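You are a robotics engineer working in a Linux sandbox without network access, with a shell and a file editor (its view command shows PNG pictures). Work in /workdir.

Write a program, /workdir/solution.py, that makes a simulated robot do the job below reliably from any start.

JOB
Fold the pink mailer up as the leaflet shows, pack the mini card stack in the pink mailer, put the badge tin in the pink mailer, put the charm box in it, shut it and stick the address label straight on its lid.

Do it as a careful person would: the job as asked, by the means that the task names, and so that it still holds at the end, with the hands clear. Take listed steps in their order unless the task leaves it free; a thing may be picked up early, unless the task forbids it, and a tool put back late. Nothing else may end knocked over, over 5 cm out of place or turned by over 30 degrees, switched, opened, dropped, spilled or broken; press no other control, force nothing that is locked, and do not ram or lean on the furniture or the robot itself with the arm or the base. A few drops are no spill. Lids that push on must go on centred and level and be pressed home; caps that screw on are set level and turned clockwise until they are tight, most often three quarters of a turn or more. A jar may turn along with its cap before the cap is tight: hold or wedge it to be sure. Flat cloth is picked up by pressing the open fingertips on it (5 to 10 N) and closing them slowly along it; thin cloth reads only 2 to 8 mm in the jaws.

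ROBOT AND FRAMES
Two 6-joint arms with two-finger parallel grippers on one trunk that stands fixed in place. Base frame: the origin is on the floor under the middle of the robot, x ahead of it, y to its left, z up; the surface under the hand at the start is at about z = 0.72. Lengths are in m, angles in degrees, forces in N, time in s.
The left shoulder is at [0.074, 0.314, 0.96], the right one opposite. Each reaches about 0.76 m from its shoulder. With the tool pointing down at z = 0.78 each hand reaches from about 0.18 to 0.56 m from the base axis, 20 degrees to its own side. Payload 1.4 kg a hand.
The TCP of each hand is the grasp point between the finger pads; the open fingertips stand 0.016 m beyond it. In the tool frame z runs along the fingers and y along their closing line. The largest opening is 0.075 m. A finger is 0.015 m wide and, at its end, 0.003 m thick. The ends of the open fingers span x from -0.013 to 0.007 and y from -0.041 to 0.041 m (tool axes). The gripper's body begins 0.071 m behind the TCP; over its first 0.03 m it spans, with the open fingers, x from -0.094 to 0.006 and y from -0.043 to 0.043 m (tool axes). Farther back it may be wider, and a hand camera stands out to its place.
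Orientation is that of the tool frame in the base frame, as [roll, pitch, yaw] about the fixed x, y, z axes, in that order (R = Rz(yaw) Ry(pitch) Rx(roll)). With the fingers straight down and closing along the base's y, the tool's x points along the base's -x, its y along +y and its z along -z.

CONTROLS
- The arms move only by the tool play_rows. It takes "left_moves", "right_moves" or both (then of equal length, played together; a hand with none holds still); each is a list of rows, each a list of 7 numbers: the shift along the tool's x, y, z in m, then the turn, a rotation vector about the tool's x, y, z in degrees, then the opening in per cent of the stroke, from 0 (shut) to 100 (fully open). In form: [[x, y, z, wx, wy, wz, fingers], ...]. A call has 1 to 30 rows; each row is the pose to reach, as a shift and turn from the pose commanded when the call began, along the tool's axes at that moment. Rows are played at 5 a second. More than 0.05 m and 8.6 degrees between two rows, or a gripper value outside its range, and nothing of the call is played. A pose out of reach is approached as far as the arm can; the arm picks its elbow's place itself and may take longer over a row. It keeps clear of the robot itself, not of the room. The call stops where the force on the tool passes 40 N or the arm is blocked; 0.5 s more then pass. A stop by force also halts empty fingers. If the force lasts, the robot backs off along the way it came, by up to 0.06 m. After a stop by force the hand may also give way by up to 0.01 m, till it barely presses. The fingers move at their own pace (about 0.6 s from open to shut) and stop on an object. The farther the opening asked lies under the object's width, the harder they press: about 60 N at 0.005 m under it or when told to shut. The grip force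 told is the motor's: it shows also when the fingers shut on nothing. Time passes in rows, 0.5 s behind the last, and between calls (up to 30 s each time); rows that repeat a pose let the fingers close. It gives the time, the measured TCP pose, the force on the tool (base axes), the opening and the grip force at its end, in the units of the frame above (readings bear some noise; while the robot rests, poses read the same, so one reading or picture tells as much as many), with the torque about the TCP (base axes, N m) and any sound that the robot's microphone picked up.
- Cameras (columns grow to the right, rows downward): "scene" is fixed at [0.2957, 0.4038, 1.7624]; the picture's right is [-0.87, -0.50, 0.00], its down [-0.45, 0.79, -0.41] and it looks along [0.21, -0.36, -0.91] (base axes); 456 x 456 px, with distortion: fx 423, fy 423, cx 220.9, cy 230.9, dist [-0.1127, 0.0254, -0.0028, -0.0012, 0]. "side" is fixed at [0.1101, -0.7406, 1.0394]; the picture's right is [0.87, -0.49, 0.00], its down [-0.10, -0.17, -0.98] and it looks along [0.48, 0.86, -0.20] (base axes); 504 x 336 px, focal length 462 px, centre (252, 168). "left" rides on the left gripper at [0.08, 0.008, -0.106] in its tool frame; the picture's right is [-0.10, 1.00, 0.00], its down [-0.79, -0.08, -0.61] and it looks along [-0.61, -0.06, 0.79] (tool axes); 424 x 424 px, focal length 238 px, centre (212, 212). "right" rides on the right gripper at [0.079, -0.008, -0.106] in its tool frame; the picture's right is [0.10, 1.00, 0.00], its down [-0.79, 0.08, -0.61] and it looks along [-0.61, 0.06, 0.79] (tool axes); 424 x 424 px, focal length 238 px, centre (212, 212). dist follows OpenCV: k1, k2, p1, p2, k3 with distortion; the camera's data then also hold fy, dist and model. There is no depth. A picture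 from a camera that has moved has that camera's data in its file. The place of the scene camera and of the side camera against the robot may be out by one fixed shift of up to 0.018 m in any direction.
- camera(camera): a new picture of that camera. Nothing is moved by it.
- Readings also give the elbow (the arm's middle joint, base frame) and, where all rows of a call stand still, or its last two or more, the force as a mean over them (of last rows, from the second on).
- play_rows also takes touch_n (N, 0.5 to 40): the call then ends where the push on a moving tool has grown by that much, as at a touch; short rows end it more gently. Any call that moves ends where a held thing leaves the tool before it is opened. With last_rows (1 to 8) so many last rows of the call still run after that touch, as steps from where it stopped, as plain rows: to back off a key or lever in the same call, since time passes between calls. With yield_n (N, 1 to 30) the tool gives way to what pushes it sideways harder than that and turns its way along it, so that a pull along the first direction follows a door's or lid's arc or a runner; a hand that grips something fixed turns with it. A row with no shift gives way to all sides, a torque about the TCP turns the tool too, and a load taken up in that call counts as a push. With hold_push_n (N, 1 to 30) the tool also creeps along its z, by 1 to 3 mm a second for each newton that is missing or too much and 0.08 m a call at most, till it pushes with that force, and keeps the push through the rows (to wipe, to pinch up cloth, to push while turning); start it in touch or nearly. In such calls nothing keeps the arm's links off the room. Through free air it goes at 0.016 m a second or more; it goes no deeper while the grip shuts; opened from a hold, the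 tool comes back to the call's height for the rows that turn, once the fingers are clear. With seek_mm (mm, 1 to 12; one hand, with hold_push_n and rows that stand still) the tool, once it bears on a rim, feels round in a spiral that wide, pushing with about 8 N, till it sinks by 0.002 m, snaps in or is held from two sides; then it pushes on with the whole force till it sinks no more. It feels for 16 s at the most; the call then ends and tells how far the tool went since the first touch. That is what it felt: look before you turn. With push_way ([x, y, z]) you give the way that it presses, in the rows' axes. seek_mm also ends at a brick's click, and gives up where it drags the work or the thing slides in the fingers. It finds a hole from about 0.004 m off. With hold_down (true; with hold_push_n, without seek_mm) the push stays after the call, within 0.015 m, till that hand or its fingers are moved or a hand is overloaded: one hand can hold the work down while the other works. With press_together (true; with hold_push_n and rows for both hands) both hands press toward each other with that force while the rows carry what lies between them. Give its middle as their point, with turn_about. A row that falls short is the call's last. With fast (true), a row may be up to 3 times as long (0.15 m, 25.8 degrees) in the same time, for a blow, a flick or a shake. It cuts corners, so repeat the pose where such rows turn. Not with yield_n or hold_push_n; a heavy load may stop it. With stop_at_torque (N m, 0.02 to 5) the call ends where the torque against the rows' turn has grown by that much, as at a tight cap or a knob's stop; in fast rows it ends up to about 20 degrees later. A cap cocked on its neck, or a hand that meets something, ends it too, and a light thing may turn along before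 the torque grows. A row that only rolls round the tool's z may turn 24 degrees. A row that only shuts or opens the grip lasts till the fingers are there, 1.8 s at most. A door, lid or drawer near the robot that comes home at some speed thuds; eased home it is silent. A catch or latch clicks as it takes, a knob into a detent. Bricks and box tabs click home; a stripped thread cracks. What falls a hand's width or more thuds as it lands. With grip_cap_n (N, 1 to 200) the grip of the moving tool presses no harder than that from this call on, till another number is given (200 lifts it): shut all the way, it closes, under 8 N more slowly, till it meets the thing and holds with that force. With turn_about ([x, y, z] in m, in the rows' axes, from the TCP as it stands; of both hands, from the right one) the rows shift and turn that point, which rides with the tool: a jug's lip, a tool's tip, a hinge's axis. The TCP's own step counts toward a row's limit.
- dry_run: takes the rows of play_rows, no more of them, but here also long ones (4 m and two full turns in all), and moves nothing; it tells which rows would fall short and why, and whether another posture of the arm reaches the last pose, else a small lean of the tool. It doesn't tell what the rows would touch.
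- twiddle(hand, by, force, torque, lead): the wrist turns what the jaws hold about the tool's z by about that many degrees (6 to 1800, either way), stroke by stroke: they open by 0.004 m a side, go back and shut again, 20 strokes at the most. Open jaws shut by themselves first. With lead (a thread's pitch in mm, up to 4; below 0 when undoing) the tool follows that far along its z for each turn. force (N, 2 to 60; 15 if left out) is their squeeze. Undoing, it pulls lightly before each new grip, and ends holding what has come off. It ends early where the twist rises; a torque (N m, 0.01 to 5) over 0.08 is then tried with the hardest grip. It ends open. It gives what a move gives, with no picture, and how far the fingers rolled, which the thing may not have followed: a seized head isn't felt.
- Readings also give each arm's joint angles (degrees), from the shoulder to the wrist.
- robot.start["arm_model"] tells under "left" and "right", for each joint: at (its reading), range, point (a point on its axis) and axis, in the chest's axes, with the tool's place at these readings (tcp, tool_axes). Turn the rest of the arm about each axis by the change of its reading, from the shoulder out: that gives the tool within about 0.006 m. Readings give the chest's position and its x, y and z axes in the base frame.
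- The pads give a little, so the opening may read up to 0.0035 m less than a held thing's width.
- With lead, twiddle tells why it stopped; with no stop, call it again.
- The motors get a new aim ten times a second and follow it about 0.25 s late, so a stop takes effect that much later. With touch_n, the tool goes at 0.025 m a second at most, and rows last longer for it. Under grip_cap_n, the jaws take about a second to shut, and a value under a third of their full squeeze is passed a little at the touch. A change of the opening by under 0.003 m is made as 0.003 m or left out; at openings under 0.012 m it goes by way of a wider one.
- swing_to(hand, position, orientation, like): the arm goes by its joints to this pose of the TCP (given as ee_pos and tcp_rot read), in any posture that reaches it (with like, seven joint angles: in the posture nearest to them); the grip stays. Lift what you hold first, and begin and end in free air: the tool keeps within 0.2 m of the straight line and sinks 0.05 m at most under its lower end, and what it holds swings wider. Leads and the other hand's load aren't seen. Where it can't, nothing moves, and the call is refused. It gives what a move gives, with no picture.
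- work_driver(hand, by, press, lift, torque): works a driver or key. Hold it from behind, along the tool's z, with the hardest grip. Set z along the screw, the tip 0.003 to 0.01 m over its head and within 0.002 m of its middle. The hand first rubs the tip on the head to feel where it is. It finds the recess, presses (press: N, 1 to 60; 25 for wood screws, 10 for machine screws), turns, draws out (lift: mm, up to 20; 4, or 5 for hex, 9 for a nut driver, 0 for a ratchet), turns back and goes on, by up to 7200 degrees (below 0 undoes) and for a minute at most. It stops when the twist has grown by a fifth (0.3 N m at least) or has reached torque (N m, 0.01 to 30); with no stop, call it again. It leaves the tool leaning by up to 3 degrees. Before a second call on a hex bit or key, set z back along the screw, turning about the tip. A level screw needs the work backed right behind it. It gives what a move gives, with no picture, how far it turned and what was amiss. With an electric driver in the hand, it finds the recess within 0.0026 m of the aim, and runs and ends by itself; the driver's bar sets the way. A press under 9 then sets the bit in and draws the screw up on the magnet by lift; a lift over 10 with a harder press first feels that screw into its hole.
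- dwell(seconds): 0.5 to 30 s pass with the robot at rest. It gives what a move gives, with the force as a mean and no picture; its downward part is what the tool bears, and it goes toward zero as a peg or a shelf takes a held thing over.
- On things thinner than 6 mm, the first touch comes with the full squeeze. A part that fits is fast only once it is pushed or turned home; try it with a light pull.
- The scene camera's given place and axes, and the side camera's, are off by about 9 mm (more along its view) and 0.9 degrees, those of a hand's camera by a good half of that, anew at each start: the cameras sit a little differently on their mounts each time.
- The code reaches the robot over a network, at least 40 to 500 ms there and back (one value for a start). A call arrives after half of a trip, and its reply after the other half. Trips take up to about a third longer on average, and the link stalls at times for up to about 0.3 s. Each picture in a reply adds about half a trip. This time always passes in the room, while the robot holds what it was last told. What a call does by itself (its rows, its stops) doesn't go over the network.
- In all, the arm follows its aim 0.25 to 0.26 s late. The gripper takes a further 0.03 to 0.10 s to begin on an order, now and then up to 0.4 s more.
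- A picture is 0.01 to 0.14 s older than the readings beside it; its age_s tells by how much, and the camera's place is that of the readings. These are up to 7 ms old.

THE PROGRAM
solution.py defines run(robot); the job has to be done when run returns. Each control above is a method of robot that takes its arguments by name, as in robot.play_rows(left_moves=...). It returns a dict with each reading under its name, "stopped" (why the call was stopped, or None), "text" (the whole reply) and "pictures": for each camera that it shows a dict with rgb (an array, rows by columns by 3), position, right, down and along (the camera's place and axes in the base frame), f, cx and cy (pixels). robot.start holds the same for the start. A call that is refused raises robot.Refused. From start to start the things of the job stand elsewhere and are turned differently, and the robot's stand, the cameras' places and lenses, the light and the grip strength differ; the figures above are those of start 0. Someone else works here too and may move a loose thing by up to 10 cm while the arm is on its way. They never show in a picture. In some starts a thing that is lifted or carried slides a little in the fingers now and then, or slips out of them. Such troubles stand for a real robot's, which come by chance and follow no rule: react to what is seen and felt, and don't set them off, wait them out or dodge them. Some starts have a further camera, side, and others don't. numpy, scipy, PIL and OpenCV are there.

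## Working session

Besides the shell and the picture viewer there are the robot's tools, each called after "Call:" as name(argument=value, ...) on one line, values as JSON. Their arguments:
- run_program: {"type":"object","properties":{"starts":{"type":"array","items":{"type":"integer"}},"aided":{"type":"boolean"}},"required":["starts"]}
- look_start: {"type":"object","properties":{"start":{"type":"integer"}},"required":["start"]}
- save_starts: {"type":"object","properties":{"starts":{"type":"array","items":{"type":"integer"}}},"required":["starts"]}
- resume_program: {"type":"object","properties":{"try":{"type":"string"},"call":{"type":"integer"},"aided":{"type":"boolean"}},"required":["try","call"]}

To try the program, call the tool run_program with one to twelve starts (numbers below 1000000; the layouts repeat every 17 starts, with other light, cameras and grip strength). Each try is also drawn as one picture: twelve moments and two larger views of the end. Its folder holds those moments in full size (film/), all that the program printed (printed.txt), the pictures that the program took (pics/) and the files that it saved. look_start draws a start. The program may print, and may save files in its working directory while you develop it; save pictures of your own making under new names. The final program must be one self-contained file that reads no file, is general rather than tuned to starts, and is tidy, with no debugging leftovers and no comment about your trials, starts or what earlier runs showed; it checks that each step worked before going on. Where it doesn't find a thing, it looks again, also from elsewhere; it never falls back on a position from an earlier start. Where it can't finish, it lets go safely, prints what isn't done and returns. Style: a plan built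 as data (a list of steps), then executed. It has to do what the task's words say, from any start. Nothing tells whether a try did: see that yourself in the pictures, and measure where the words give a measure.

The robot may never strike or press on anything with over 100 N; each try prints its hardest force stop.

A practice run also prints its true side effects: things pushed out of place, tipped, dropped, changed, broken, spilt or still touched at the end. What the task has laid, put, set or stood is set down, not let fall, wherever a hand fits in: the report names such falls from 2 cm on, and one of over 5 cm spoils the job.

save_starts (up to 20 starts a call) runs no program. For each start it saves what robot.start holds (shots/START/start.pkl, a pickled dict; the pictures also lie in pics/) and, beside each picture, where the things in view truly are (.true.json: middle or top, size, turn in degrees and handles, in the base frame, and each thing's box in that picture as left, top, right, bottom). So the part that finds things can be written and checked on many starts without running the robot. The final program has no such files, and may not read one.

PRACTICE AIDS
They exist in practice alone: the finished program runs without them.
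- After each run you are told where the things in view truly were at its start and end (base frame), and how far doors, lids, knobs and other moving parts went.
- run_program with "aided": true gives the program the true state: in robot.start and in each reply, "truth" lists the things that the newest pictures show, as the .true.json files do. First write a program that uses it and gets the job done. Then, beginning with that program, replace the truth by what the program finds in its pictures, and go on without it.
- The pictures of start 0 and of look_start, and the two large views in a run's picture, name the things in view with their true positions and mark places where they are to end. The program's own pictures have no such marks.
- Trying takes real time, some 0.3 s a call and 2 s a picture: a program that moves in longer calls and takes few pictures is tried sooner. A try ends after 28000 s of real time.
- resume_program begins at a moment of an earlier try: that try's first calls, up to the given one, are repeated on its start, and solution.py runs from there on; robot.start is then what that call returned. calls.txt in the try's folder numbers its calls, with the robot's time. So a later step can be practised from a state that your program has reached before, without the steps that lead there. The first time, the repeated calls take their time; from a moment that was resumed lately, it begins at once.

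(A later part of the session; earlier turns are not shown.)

```bash
cd /workdir && wc -l src/*.py dev/*.py && cat src/a_geom.py src/b_arm.py
```

```text
   204 src/a_geom.py
   149 src/b_arm.py
   266 src/c_cell.py
   339 src/d_see.py
   317 src/e_fold.py
   126 src/x_dev.py
     7 src/y1.py
    18 src/y2.py
     1 dev/arm.py
    56 dev/c1.py
    13 dev/c2.py
    15 dev/c3.py
    46 dev/c4.py
    32 dev/c5.py
    14 dev/c6.py
     8 dev/c7.py
    26 dev/c8.py
    24 dev/d1.py
    34 dev/d2.py
    24 dev/e1.py
    40 dev/e10.py
    23 dev/e11.py
    40 dev/e12.py
    34 dev/e13.py
    13 dev/e14.py
    20 dev/e2.py
    18 dev/e3.py
    19 dev/e4.py
    36 dev/e5.py
    44 dev/e6.py
    23 dev/e7.py
    44 dev/e8.py
    36 dev/e9.py
     9 dev/f1.py
    13 dev/f2.py
    12 dev/f3.py
     3 dev/f4.py
    34 dev/kin.py
    67 dev/lib0.py
    14 dev/lib1.py
    35 dev/lib2.py
     4 dev/lib3.py
    11 dev/loc.py
    16 dev/loc2.py
     3 dev/mk.py
     4 dev/mk2.py
    17 dev/p1.py
    23 dev/p2.py
    21 dev/plan.py
     9 dev/s1.py
    29 dev/s2.py
    11 dev/s3.py
    13 dev/see.py
   270 dev/sim.py
     7 dev/t1.py
    19 dev/t2.py
    24 dev/t3.py
    18 dev/t4.py
    26 dev/t5.py
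    16 dev/t6.py
    31 dev/t7.py
     9 dev/t8.py
    12 dev/t9.py
    20 dev/top.py
  2909 total
"""Fold the pink mailer, pack it, shut it and label it.

Lengths are in millimetres, angles in degrees, forces in newtons; poses are 4 x 4 matrices.
The mailer's own frame has x toward the lid, y to the left and z up from the table.
"""
from collections import namedtuple

import cv2
import numpy as np
from scipy.ndimage import map_coordinates
from scipy.optimize import least_squares
from scipy.spatial.transform import Rotation

TABLE = 720.0
CARD = 3.0
LEFT, RIGHT = 1, -1
FRONT, BACK = -1, 1
SIDE = {LEFT: "left", RIGHT: "right"}
END = {FRONT: "front", BACK: "back"}


class Trouble(Exception):
    """A step could not be carried out or did not have its effect."""


class OutOfReach(Trouble):
    """The robot ended a move to keep clear of itself or of a joint's end."""


# ---------------------------------------------------------------- geometry

def vec(*values):
    return np.array(values, float)


def sin(angle):
    return np.sin(np.radians(angle))


def cos(angle):
    return np.cos(np.radians(angle))


def atan(y, x):
    return np.degrees(np.arctan2(y, x))


def wrap(angle, period=360):
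    return (angle + period / 2) % period - period / 2


def unit(v):
    return v / np.linalg.norm(v, axis=-1, keepdims=True)


def turn(axis, angle):
    """Rotation(s) about the x (0), y (1) or z (2) axis."""
    i, j = (axis + 1) % 3, (axis + 2) % 3
    pose = np.tile(np.eye(4), np.shape(angle) + (1, 1))
    pose[..., i, i] = pose[..., j, j] = cos(angle)
    pose[..., j, i] = sin(angle)
    pose[..., i, j] = -sin(angle)
    return pose


def shift(x=0.0, y=0.0, z=0.0):
    pose = np.tile(np.eye(4), np.broadcast(x, y, z).shape + (1, 1))
    pose[..., 0, 3], pose[..., 1, 3], pose[..., 2, 3] = x, y, z
    return pose


def pose_of(six):
    """Pose from a shift and a rotation vector."""
    pose = shift(*six[:3])
    pose[:3, :3] = Rotation.from_rotvec(six[3:], degrees=True).as_matrix()
    return pose


def six_of(pose):
    return np.r_[pose[:3, 3], Rotation.from_matrix(pose[:3, :3]).as_rotvec(degrees=True)]


def apply(pose, points):
    return np.asarray(points, float) @ np.swapaxes(pose[..., :3, :3], -1, -2) + (
        pose[..., None, :3, 3] if np.ndim(points) > 1 else pose[..., :3, 3])


def about(point, rotation):
    return shift(*point) @ rotation @ shift(*-np.asarray(point, float))


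def flat_pose(x, y, heading, z=TABLE):
    return shift(x, y, z) @ turn(2, heading)


def camera_pose(picture):
    pose = shift(*1000 * np.array(picture["position"]))
    pose[:3, :3] = Rotation.from_matrix(np.transpose([picture["right"], picture["down"], picture["along"]])).as_matrix()
    return pose


def heading_of(pose):
    return atan(pose[1, 0], pose[0, 0])


def attitude(fin, toward=0.0, lean=0.0):
    """Fingers down with the gripper's body toward `fin`, then tipped by `lean` toward `toward`."""
    return turn(2, toward) @ turn(1, -np.asarray(lean)) @ turn(2, np.subtract(fin, toward)) @ turn(1, 180)


def grid(*ranges):
    """All combinations of the given values, one array for each range."""
    return [a.ravel() for a in np.meshgrid(*[np.asarray(r, float) for r in ranges], indexing="ij")]


inv = np.linalg.inv


# ---------------------------------------------------------------- the mailer

Panel = namedtuple("Panel", "parent hinge outline")
HALF_DEPTH, WALL_HEIGHT, LID_DEPTH = 51.5, 63.3, 99.8
EAR_HINGE, OUTER_HINGE, WING_HINGE = 84.9, 88.25, 77.3
CHAIN_END = 218.6


def mailer_panels():
    """Each panel's hinge on its parent, and its outline (out from the hinge, along the hinge)."""
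    def strip(length, near, far=None):
        return [(0, -near), (length, -(far or near)), (length, far or near), (0, near)]

    def mirrored(outline, sign):
        return [(u, sign * v) for u, v in outline][::sign]

    ear = [(0, 3.3), (43, 3.3), (47, 7), (47, 44.8), (21.2, 59.7), (0, 59.7)]
    wing = [(0, 0.8), (12, 5.4), (24, 11.2), (38, 23.6), (53.4, 43.6), (53.4, 73.3), (0, 92.5)]
    tuck = [(0, -72.5), (38.5, -72.5), (50.5, -67.5), (55.5, -55.5), (55.5, 55.5), (50.5, 67.5), (38.5, 72.5), (0, 72.5)]
    table = [
        ("base", None, (0, 0, 0), [(u - HALF_DEPTH, v) for u, v in strip(2 * HALF_DEPTH, OUTER_HINGE)]),
        ("front wall", "base", (-HALF_DEPTH, 0, 180), strip(62.5, EAR_HINGE)),
        ("back wall", "base", (HALF_DEPTH, 0, 0), strip(WALL_HEIGHT, EAR_HINGE)),
        ("lid", "back wall", (WALL_HEIGHT, 0, 0), strip(LID_DEPTH, WING_HINGE)),
        ("tuck flap", "lid", (LID_DEPTH, 0, 0), tuck)]
    for s, side in SIDE.items():
        table += [(f"{side} {end} ear", f"{end} wall", (0, e * s * EAR_HINGE, e * s * 90), mirrored(ear, -e * s))
                  for e, end in END.items()]
        table += [
            (f"{side} outer wall", "base", (0, s * OUTER_HINGE, s * 90), strip(63, 53)),
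            (f"{side} wall top", f"{side} outer wall", (63, 0, 0), strip(7, 49)),
            (f"{side} inner wall", f"{side} wall top", (7, 0, 0), strip(60.4, 49, 46)),
            (f"{side} lid wing", "lid", (0, s * WING_HINGE, s * 90), mirrored(wing, -s))]
    return {name: Panel(parent, flat_pose(*hinge, z=0 if parent else CARD / 2), np.array(outline, float))
            for name, parent, hinge, outline in table}


PANELS = mailer_panels()


def beside(panel, points):
    """How far points, given in a panel's frame, lie outside its outline."""
    outline = PANELS[panel].outline
    normals = unit(np.roll(outline, -1, 0) - outline)[:, ::-1] * (1, -1)
    return (points[..., :2] @ normals.T - (normals * outline).sum(1)).max(-1)


class Mailer:
    """Where the mailer stands and how far each of its hinges is folded."""

    def __init__(self, pose, angles=None):
        self.pose = pose
        self.angles = {**dict.fromkeys(PANELS, 0.0), **(angles or {})}

    def folded(self, angles, pose=None):
        return Mailer(self.pose if pose is None else pose, {**self.angles, **angles})

    def frames(self):
        frames = {None: self.pose}
        for name, panel in PANELS.items():
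            frames[name] = frames[panel.parent] @ panel.hinge @ turn(1, -self.angles[name])
        del frames[None]
        return frames

    def point(self, panel, out, along, above=0.0):
        """A point given on a panel; `above` counts from the card's middle toward its inner face."""
        return apply(self.frames()[panel], vec(out, along, above))

    def distance(self, points, without=()):
        nearest = np.full(points.shape[:-1], np.inf)
        for name, frame in self.frames().items():
            if name not in without:
                local = (points - frame[:3, 3]) @ frame[:3, :3]
                nearest = np.minimum(nearest, np.hypot(np.maximum(beside(name, local), 0), local[..., 2]))
        return nearest - CARD / 2


class Block:
    """An upright box that the arms have to keep clear of."""

    def __init__(self, pose, size):
        self.pose, self.size = pose, np.asarray(size, float)

    def distance(self, points):
        beyond = np.abs((points - self.pose[:3, 3]) @ self.pose[:3, :3]) - self.size / 2
        return np.linalg.norm(np.maximum(beyond, 0), axis=-1) + np.minimum(beyond.max(-1), 0)
# ---------------------------------------------------------------- the arms

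JOINTS = [0, 1, 3, 4, 5, 6]
JOINT_RANGE = np.array([[-148, -88, 2, -88, 2, -118], [173, 118, 175, 88, 178, 118]], float)
JOINT_STIFFNESS = vec(80, 80, 80, 20, 20, 20) * 1000 * np.pi / 180
JOINT_FRICTION = vec(0.27, 0.68, 0.42, 0.4, 0.5, 0.4)
JOINT_SAG = vec(0, 0.025, 0.076, 0.464, 0.229, 0) / 1000
JOINT_PLAY = vec(0, 0.12, 0.08, 0.15, 0.33, 0)
UPPER_ARM, FOREARM, WRIST, TOOL = vec(0, 0, 264), vec(245, 0, 60), vec(74, 0, 0), vec(44, 0, 166.4)
OPEN = 75.0
FINGERTIP = vec(1, 0, 16)
BEAM = Block(shift(55, 0, 825), (215, 800, 68))

FREE = np.zeros(6)
Way = namedtuple("Way", "pose grip force", defaults=(None, FREE))


def wrench(force, offset=(0, 0, 0)):
    """A force that acts this far from the middle of the fingertips, and its moment about that."""
    return np.concatenate(np.broadcast_arrays(force, np.cross(offset, force)), -1)


def gripper_balls(opening, side):
    """Centres and radii of balls that fill the gripper."""
    finger = [(5.5 - 0.14 * h, 16 - h, 1.5 + 0.14 * h) for h in (2, 6, 10.5, 16, 22.5, 30, 39, 50, 63)]
    finger += [(-4.5, 14, 1.6), (-12, 2, 2), (-20, -12, 2.5), (-28, -25, 3), (-52, -37, 3), (-80, -46, 3), (-90, -53, 4),
               (-14, -25, 5), (-25, -40, 7), (-50, -49, 6)]
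    balls = [(x, s * (opening / 2 + r), z, r) for x, z, r in finger for s in (1, -1)]
    balls += [(x, y, -69, 15) for x in (-7, -32, -56, -81) for y in (-30, 0, 30)]
    balls += [(-44, 0, -110, 31), (-44, 0, -140, 31), (10, 8 * side, -122, 8), (35, 8 * side, -118, 8),
              (60, 8 * side, -114, 8), (85, 8 * side, -111, 18)]
    balls = np.array(balls, float)
    return balls[:, :3], balls[:, 3]


ARM_BALLS = {4: vec((0, 0, 0, 33), (0, 0, 34, 33), (4, 0, 68, 32)),
             3: vec((2, -12, 2, 43), (0, 14, 0, 38), (48, 0, 58, 35), (48, 0, 0, 38)),
             2: vec((40, 0, 40, 44), (78, 0, 55, 38), (120, 0, 57, 34), (160, 0, 60, 36), (205, 0, 62, 40)),
             1: vec((0, 0, 260, 52), (0, 0, 205, 38), (0, 0, 160, 38), (0, 0, 115, 38))}
ARM_RADII = np.concatenate([balls[:, 3] for balls in ARM_BALLS.values()])
BEHIND_TIP = np.r_[FINGERTIP[2] - gripper_balls(0, 1)[0][:, 2], np.full(len(ARM_RADII), 200.0)]


class Arm:
    """One arm: its kinematics as read and as calibrated, and what it was last told."""

    def __init__(self, side, start):
        self.side, self.name = side, SIDE[side]
        self.foot = shift(*1000 * np.add(start["chest position"], start["arm_model"][self.name]["point"][0]))
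        self.foot[2, 3] = 1000 * start["chest position"][2]
        self.signs = vec(-side, 1, 1, 1, side, -side)
        self.errors = np.zeros(18)      # joint offsets, the foot's pose, the camera's pose on the tool
        self.read(start)
        self.lens = inv(self.reading) @ camera_pose(start["pictures"][self.name])
        self.command, self.aim = self.reading, self.joints
        self.grip, self.force, self.drift = min(OPEN, self.width), FREE, np.zeros(6)

    def read(self, reply):
        self.reading = shift(*1000 * np.array(reply[self.name + "_ee_pos"]))
        self.reading[:3, :3] = Rotation.from_euler("xyz", reply[self.name + "_tcp_rot"], degrees=True).as_matrix()
        self.joints = self.inverse(self.reading)[0]
        self.width = 1000 * reply[self.name + "_grip_width"]
        self.load = np.array(reply[self.name + "_contact_force"])

    def links(self, joints):
        """Frames of the six links and of the tool, as the motors reckon them."""
        a = np.moveaxis((joints - vec(0, 0, 90, 0, 90, 0)) * self.signs, -1, 0)
        frames = [self.foot @ turn(2, a[0])]
        for offset, axis, angle in zip((vec(20, 0, 0), UPPER_ARM, FOREARM, WRIST, np.zeros(3)), (1, 1, 1, 2, 0), a[1:]):
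            frames.append(frames[-1] @ shift(*offset) @ turn(axis, angle))
        return frames + [frames[-1] @ turn(1, 90) @ shift(*TOOL)]

    def inverse(self, pose):
        """Joint angles for tool poses as the motors reckon them, and how far these stay inside the arm's range."""
        wrist = inv(self.foot) @ pose @ shift(*-TOOL) @ turn(1, -90)
        swing = atan(wrist[..., 1, 3], wrist[..., 0, 3])
        m = turn(2, -swing) @ wrist
        pitch = atan(-m[..., 2, 0], m[..., 0, 0])
        pitch = np.where(pitch < -120, pitch + 360, pitch)
        out, up = m[..., 0, 3] - 20 - WRIST[0] * cos(pitch), m[..., 2, 3] + WRIST[0] * sin(pitch)
        upper, fore, span = UPPER_ARM[2], np.linalg.norm(FOREARM), np.hypot(out, up)
        bend = np.degrees(np.arccos(np.clip((span ** 2 - upper ** 2 - fore ** 2) / (2 * upper * fore), -1, 1)))
        shoulder = atan(out, up) - atan(fore * sin(bend), upper + fore * cos(bend))
        elbow = bend - atan(FOREARM[0], FOREARM[2])
        joints = np.stack([swing, shoulder, elbow, pitch - shoulder - elbow,
                           np.degrees(np.arcsin(np.clip(m[..., 1, 0], -1, 1))), atan(-m[..., 1, 2], m[..., 1, 1])], -1)
        joints = joints * self.signs + vec(0, 0, 90, 0, 90, 0)
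        room = np.minimum(joints - JOINT_RANGE[0], JOINT_RANGE[1] - joints)
        room[..., 4] -= 12
        return joints, np.minimum(room.min(-1), np.minimum(bend - 18, (upper + fore - span) / 2))

    def torques(self, frames, point, force, first=6):
        """Joint torques of a force and moment at a point that the joints before `first` carry."""
        arms = np.stack([f[..., :3, 3] for f in frames[:6]], -2)
        axes = np.stack([f[..., :3, axis] for f, axis in zip(frames, (2, 1, 1, 1, 2, 0))], -2)
        moments = np.cross(point[..., None, :] - arms, force[..., None, :3]) + force[..., None, 3:]
        return (axes * moments).sum(-1) * self.signs * (np.arange(6) < first)

    def sag(self, joints, force=FREE):
        """How far the links hang off their motors under their own weight while the tool pushes with this force."""
        f = self.links(joints)
        masses = [(1, UPPER_ARM / 2, 1.3), (2, FOREARM / 2, 0.9), (3, WRIST / 2, 0.45),
                  (6, vec(-44, 0, -170), 0.35), (6, vec(-35, 0, -90), 0.6)]
        weight = sum(self.torques(f, apply(f[i], at), wrench(vec(0, 0, -9.81 * kg)), min(i + 1, 6)) for i, at, kg in masses)
        weight = weight - self.torques(f, apply(f[6], FINGERTIP), force)
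        return JOINT_SAG * weight + JOINT_PLAY * np.tanh(weight / 100)

    def mounting(self):
        return self.foot @ pose_of(self.errors[6:12]) @ inv(self.foot)

    def true_lens(self):
        return shift(*self.errors[12:15]) @ self.lens @ pose_of(np.r_[0, 0, 0, self.errors[15:]])

    def true_links(self, joints, force=FREE):
        return [self.mounting() @ f for f in self.links(joints + self.errors[:6] + self.sag(joints, force))]

    def solve(self, pose):
        """Motor angles that truly bring the tool to these poses, and their room to the limits."""
        joints, room = self.inverse(inv(self.mounting()) @ pose)
        joints = joints - self.errors[:6] - self.sag(joints)
        return joints, np.minimum(room, np.minimum(joints - JOINT_RANGE[0], JOINT_RANGE[1] - joints).min(-1))

    @property
    def pose(self):
        return self.true_links(self.joints, self.force)[-1]

    @property
    def target(self):
        return self.true_links(self.aim)[-1]

    def balls(self, links, opening):
        centres, radii = gripper_balls(opening, self.side)
        parts = [apply(links[6], centres)] + [apply(links[i], balls[:, :3]) for i, balls in ARM_BALLS.items()]
        return np.concatenate(parts, -2), np.r_[radii, ARM_RADII]

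    def strained(self, joints, force):
        """The motors' aim that makes the soft joints stand at these angles and push with this force."""
        if not np.any(force):
            return joints
        frames = self.links(joints)
        bend = self.torques(frames, apply(frames[6], FINGERTIP), force) / JOINT_STIFFNESS
        return joints + bend + self.sag(joints) - self.sag(joints, force)

    def compensated(self, joints, force):
        """The pose to command for these angles and this force, with a lead for the joints' friction."""
        self.drift = np.clip(self.drift + (joints - self.aim) / 0.15, -1, 1)
        self.aim, self.force = joints, force
        aim = self.strained(joints, force) + JOINT_FRICTION * self.drift
        return self.links(np.clip(aim, JOINT_RANGE[0] + 0.5, JOINT_RANGE[1] - 0.5))[-1]
```

```bash
cd /workdir && cat src/c_cell.py
```

```text
# ---------------------------------------------------------------- moving

Stage = namedtuple("Stage", "poses opening mailer touches cost force other", defaults=((), 0.0, FREE, None))
ALONE = ()
ATTITUDES = np.concatenate([attitude(*grid(range(0, 360, 20), np.arange(count) * 360 / count, [lean]))
                            for lean, count in ((0, 1), (12, 6), (24, 12), (36, 16), (48, 18), (60, 22), (70, 24), (80, 24))])
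UP = vec(0, 0, 1)
PARK = {s: shift(320, s * 400, 950) @ attitude(0) for s in SIDE}


def pick(stage, index):
    """A stage reduced to some of its variants."""
    return stage._replace(**{field: np.asarray(getattr(stage, field))[index] for field, depth in (("poses", 2), ("cost", 0), ("force", 1))
                             if np.ndim(getattr(stage, field)) > depth})


def picks(stages, indices):
    return [pick(stage, index) for stage, index in zip(stages, np.broadcast_to(indices, len(stages)))]


def placed(attitudes, point, tool_point=FINGERTIP):
    """Tool poses with these attitudes that put a point of the tool at a point of the room."""
    poses = np.array(attitudes)
    poses[..., :3, 3] = point - poses[..., :3, :3] @ tool_point
    return poses


def apart(points, centres, radii):
    """How far each point lies from the nearest of some balls."""
    squares = (points ** 2).sum(-1)[..., None] + (centres ** 2).sum(-1) - 2 * points @ centres.T
    return (np.sqrt(np.abs(squares)) - radii).min(-1)


class Cell:
    """The robot and what is known of the things round it."""

    def __init__(self, robot):
        self.robot = robot
        self.arms = {side: Arm(side, robot.start) for side in SIDE}
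        self.mailer = None
        self.blocks = {}
        self.scene_error = np.zeros(6)
        self.sounds = []
        self.effort = 0.0       # what speaks against the move that was planned last
        self.caution = 0.0      # added to the distance that the arms keep from the robot itself

    def call(self, control, **arguments):
        reply = getattr(self.robot, control)(**arguments)
        if "time_s" in reply:
            for arm in self.arms.values():
                arm.read(reply)
        self.sounds += [reply["sound"]] if reply.get("sound") else []
        return reply

    def wait(self, seconds):
        self.call("dwell", seconds=seconds)

    def anchor(self, side):
        """Make the commanded pose the one where the hand is, after a call that did not run to its end."""
        arm = self.arms[side]
        arm.command, arm.aim, arm.force, arm.drift = arm.reading, arm.joints, FREE, np.zeros(6)
        try:
            self.call("swing_to", hand=arm.name, position=(arm.command[:3, 3] / 1000).tolist(),
                      orientation=Rotation.from_matrix(arm.command[:3, :3]).as_euler("xyz", degrees=True).tolist())
        except self.robot.Refused:
            pass

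    def play(self, tracks, **options):
        """Play, for one hand or both, lists of (joint angles, opening, force)."""
        count = max(map(len, tracks.values()))
        limit = vec(49, 8.4) * (3 if options.get("fast") else 1)
        last = {side: self.arms[side].command for side in tracks}
        rows = []
        for i in range(count):
            steps, grips = {}, {}
            for side, track in tracks.items():
                joints, grips[side], force = track[min(i, len(track) - 1)]
                steps[side] = six_of(inv(last[side]) @ self.arms[side].compensated(joints, force))
            parts = int(max(np.linalg.norm(s.reshape(2, 3), axis=1) @ np.diag(1 / limit) @ e for s in steps.values() for e in np.eye(2))) + 1
            rows += [{side: (last[side] @ pose_of(steps[side] * (k + 1) / parts), grips[side]) for side in tracks} for k in range(parts)]
            last = {side: pose for side, (pose, _) in rows[-1].items()}
        for chunk in (rows[i:i + 30] for i in range(0, len(rows), 30)):
            moves = {}
            for side in tracks:
                arm = self.arms[side]
                moves[arm.name + "_moves"] = [[*(six_of(inv(arm.command) @ row[side][0]) / (1000, 1000, 1000, 1, 1, 1)).tolist(),
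                                               float(row[side][1] * 100 / OPEN)] for row in chunk]
            reply = self.call("play_rows", **moves, **options)
            for side, (pose, grip) in chunk[-1].items():
                self.arms[side].command, self.arms[side].grip = pose, grip
            if reply["stopped"] or any("out of reach" in key for key in reply):
                for side in tracks:
                    self.anchor(side)
                if reply["stopped"]:
                    raise Trouble(f"a move ended early ({reply['stopped']})")
                self.caution = min(self.caution + 10, 30)
                raise OutOfReach("a move fell short")

    def track(self, side, ways, pace, after=()):
        """Rows along straight lines through the ways, `pace` millimetres apart at most, from here or after other rows."""
        arm = self.arms[side]
        joints, grip, force = after[-1] if after else (arm.aim, arm.grip, arm.force)
        pose, rows = arm.true_links(joints)[-1], []
        for way in ways:
            goal = pose if way.pose is None else way.pose
            step = six_of(shift(*-FINGERTIP) @ inv(pose) @ goal @ shift(*FINGERTIP))
            push = way.force - force
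            count = int(max(np.linalg.norm(step[:3]) / pace, np.linalg.norm(step[3:]) / min(0.9 * pace, 24), np.linalg.norm(push[:3]) / 5) + 0.999) or 1
            new_grip = grip if way.grip is None else way.grip
            for share in np.arange(1, count + 1) / count:
                joints, room = arm.solve(pose @ about(FINGERTIP, pose_of(step * share)))
                if room < -3:
                    raise Trouble(f"the {arm.name} hand cannot reach along its way")
                rows.append((joints, new_grip if new_grip < grip else grip + (new_grip - grip) * share, force + push * share))
            pose, grip, force = goal, new_grip, force + push
        return rows

    def move(self, side, *ways, pace=10, rest=0, **options):
        rows = self.track(side, ways, pace)
        self.play({side: rows + rows[-1:] * rest}, **options)

    def margins(self, side, joints, stage, at_least=-np.inf):
        """By how much the arm keeps the distance that it should from each thing, for one posture or several."""
        arm, other = self.arms[side], self.arms[-side]
        centres, radii = arm.balls(arm.true_links(joints), stage.opening)
        aimed = arm.balls(arm.links(arm.strained(joints, stage.force)), stage.opening)[0]
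        gaps = {"table": (centres[..., 2] - TABLE, np.clip(0.2 * (BEHIND_TIP - 30), -6, 12)),
                "beam": (np.minimum(BEAM.distance(centres), BEAM.distance(aimed) - self.caution), 16)}
        gaps.update({name: (block.distance(centres), np.clip(BEHIND_TIP / 2, 8, 22))
                     for name, block in self.blocks.items() if name not in stage.touches})
        if stage.other is not ALONE:
            theirs, opening, force = stage.other or (other.aim, other.grip, other.force)
            gaps["other arm"] = (np.minimum(apart(centres, *other.balls(other.true_links(theirs), opening)),
                                            apart(aimed, *other.balls(other.links(other.strained(theirs, force)), opening))
                                            - self.caution), np.where(BEHIND_TIP < 200, 16, 26))
        if stage.mailer is not None:
            fingers = BEHIND_TIP < 75
            gap = np.empty(centres.shape[:-1])
            gap[..., fingers] = stage.mailer.distance(centres[..., fingers, :], stage.touches)
            gap[..., ~fingers] = stage.mailer.distance(centres[..., ~fingers, :])
            gaps["mailer"] = (gap + 7 * np.minimum(gap - radii, 0), np.clip(0.25 * (BEHIND_TIP - 14), -3, 14))
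        return {name: (gap - radii - np.maximum(wanted, at_least)).min(-1) for name, (gap, wanted) in gaps.items()}

    def rate(self, side, stage):
        """Joint angles of a stage's poses, and what speaks against each of them (infinite where it is impossible)."""
        joints, room = self.arms[side].solve(stage.poses)
        cost = np.where(room > 1, stage.cost + np.maximum(9 - room, 0) ** 2 / 10, np.inf)
        if np.isfinite(cost).any():
            among = np.isfinite(cost)
            short = np.maximum(-np.array(list(self.margins(side, joints[among], pick(stage, among)).values())), 0)
            cost[among] += np.where(short.max(0) < 12, (short ** 2).sum(0) / 4, np.inf)
        return joints, cost

    def best(self, side, stages):
        """Of several variants of a move, each given as one pose in every stage, the one in reach that keeps clearest."""
        solved = [self.arms[side].solve(stage.poses) for stage in stages]
        total = np.where(np.min([room for _, room in solved], axis=0) > 1, 0, np.inf)
        for (before, _), (after, _) in zip(solved, solved[1:]):
            total[np.abs(after - before).max(1) > 100] = np.inf
        for stage in stages:
            among = np.flatnonzero(np.isfinite(total))
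            if len(among):
                total[among] += self.rate(side, pick(stage, among))[1]
        if not np.isfinite(total).any():
            raise Trouble(f"no clear way for the {SIDE[side]} hand")
        self.effort = total.min()
        return total.argmin()

    def choose(self, side, stages):
        return picks(stages, self.best(side, stages))

    def thread(self, side, stages, alike=0):
        """Which pose to take from each stage, so that the arm keeps clear and moves least on the way through them.

        The first `alike` stages take the same variant as the one that follows them.
        """
        layers, total, before = [], np.zeros(1), None
        for stage in stages[alike:]:
            joints, cost = self.rate(side, stage)
            if before is None:
                cost = cost + sum(self.rate(side, earlier._replace(cost=0.0))[1] for earlier in stages[:alike])
            among = np.flatnonzero(np.isfinite(cost))
            if not len(among):
                raise Trouble(f"no clear way for the {SIDE[side]} hand")
            joints = joints[among]
            step = np.zeros((len(among), 1))
            if before is not None:
                step = ((joints ** 2).sum(1)[:, None] + (before ** 2).sum(1) - 2 * joints @ before.T) / 250
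            sums = np.where(step < 25, step + step ** 2 / 20, np.inf) + total
            layers.append((among, sums.argmin(1)))
            total, before = sums.min(1) + cost[among], joints
            if not np.isfinite(total).any():
                raise Trouble(f"no smooth way for the {SIDE[side]} hand")
        index, chosen, self.effort = total.argmin(), [], total.min()
        for among, previous in layers[::-1]:
            chosen.insert(0, among[index])
            index = previous[index]
        return chosen[:1] * alike + chosen

    def follow(self, side, stages, **options):
        self.move(side, *[Way(stage.poses, stage.opening, stage.force) for stage in stages], **options)

    def route(self, side, goal, opening):
        """Corners of a path, straight in the joints, that keeps clear of everything."""
        arm = self.arms[side]
        start = arm.aim

        def margins(joints):
            return np.min(list(self.margins(side, joints, Stage(None, opening, self.mailer), 14).values()), axis=0)

        def advance(a, b):
            """The share of the way from a to b that is clear; less room will do near the path's two ends."""
            shares = np.linspace(0, 1, int(np.abs(b - a).max() / 2.5) + 2)
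            path = a + np.outer(shares, b - a)
            need = np.min([np.full(len(path), 4.0)] + [m - 2 + 0.4 * np.abs(path - end).max(1) for end, m in ends], axis=0)
            blocked = np.flatnonzero(margins(path) < need)
            return shares[max(blocked[0] - 2, 0)] if len(blocked) else 1.0

        def grow(tree, toward, most):
            branch = min(tree, key=lambda nodes: np.linalg.norm(nodes[-1] - toward))
            step = toward - branch[-1]
            step *= min(1, most / (np.linalg.norm(step) + 1e-6))
            share = advance(branch[-1], branch[-1] + step)
            if share:
                tree.append(branch + [branch[-1] + share * step])
            return share

        ends = list(zip((start, goal), margins(np.array([start, goal]))))
        trees, random = ([[start]], [[goal]]), np.random.default_rng(0)
        anchors = np.array([start, goal, (start + goal) / 2, arm.solve(PARK[side])[0]])
        joined = grow(trees[0], goal, np.inf) == 1
        for i in range(1500):
            if joined:
                break
            sample = anchors[random.integers(4)] + random.normal(size=6) * random.uniform(5, 35) + vec(0, -12, 0, 0, 0, 0)
            if grow(trees[i % 2], np.clip(sample, JOINT_RANGE[0] + (5, 5, 10, 5, 15, 5), JOINT_RANGE[1] - (5, 5, 5, 5, 15, 5)), 40):
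                joined = grow(trees[1 - i % 2], trees[i % 2][-1][-1], np.inf) == 1
        if not joined:
            raise Trouble(f"no free path for the {arm.name} hand")
        nodes = trees[0][-1] + trees[1][-1][-2::-1]
        corners = [nodes.pop(0)]
        while nodes:
            skipped = next((i for i in range(len(nodes) - 1, 0, -1) if advance(corners[-1], nodes[i]) == 1), 0)
            corners.append(nodes[skipped])
            nodes = nodes[skipped + 1:]
        return corners

    def travel(self, side, pose, grip=None, pace=12, tries=3):
        """Go through free air to a pose."""
        arm = self.arms[side]
        grip = arm.grip if grip is None else grip
        corners = self.route(side, arm.solve(pose)[0], max(grip, arm.grip))
        rows = []
        for a, b in zip(corners, corners[1:]):
            count = int(np.linalg.norm((b - a) * (1.5, 1.5, 1.5, 1, 1, 0.8)) / pace) + 2
            shares = np.arange(1, count + 1) / count
            rows += [(a + (b - a) * share, grip, FREE) for share in 0.5 * shares + 0.25 * (1 - cos(180 * shares))]
        try:
            self.play({side: rows}, fast=True)
        except OutOfReach:
            if tries == 1:
                raise
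            self.travel(side, pose, grip, pace, tries - 1)

    def park(self, side):
        self.travel(side, PARK[side])
```

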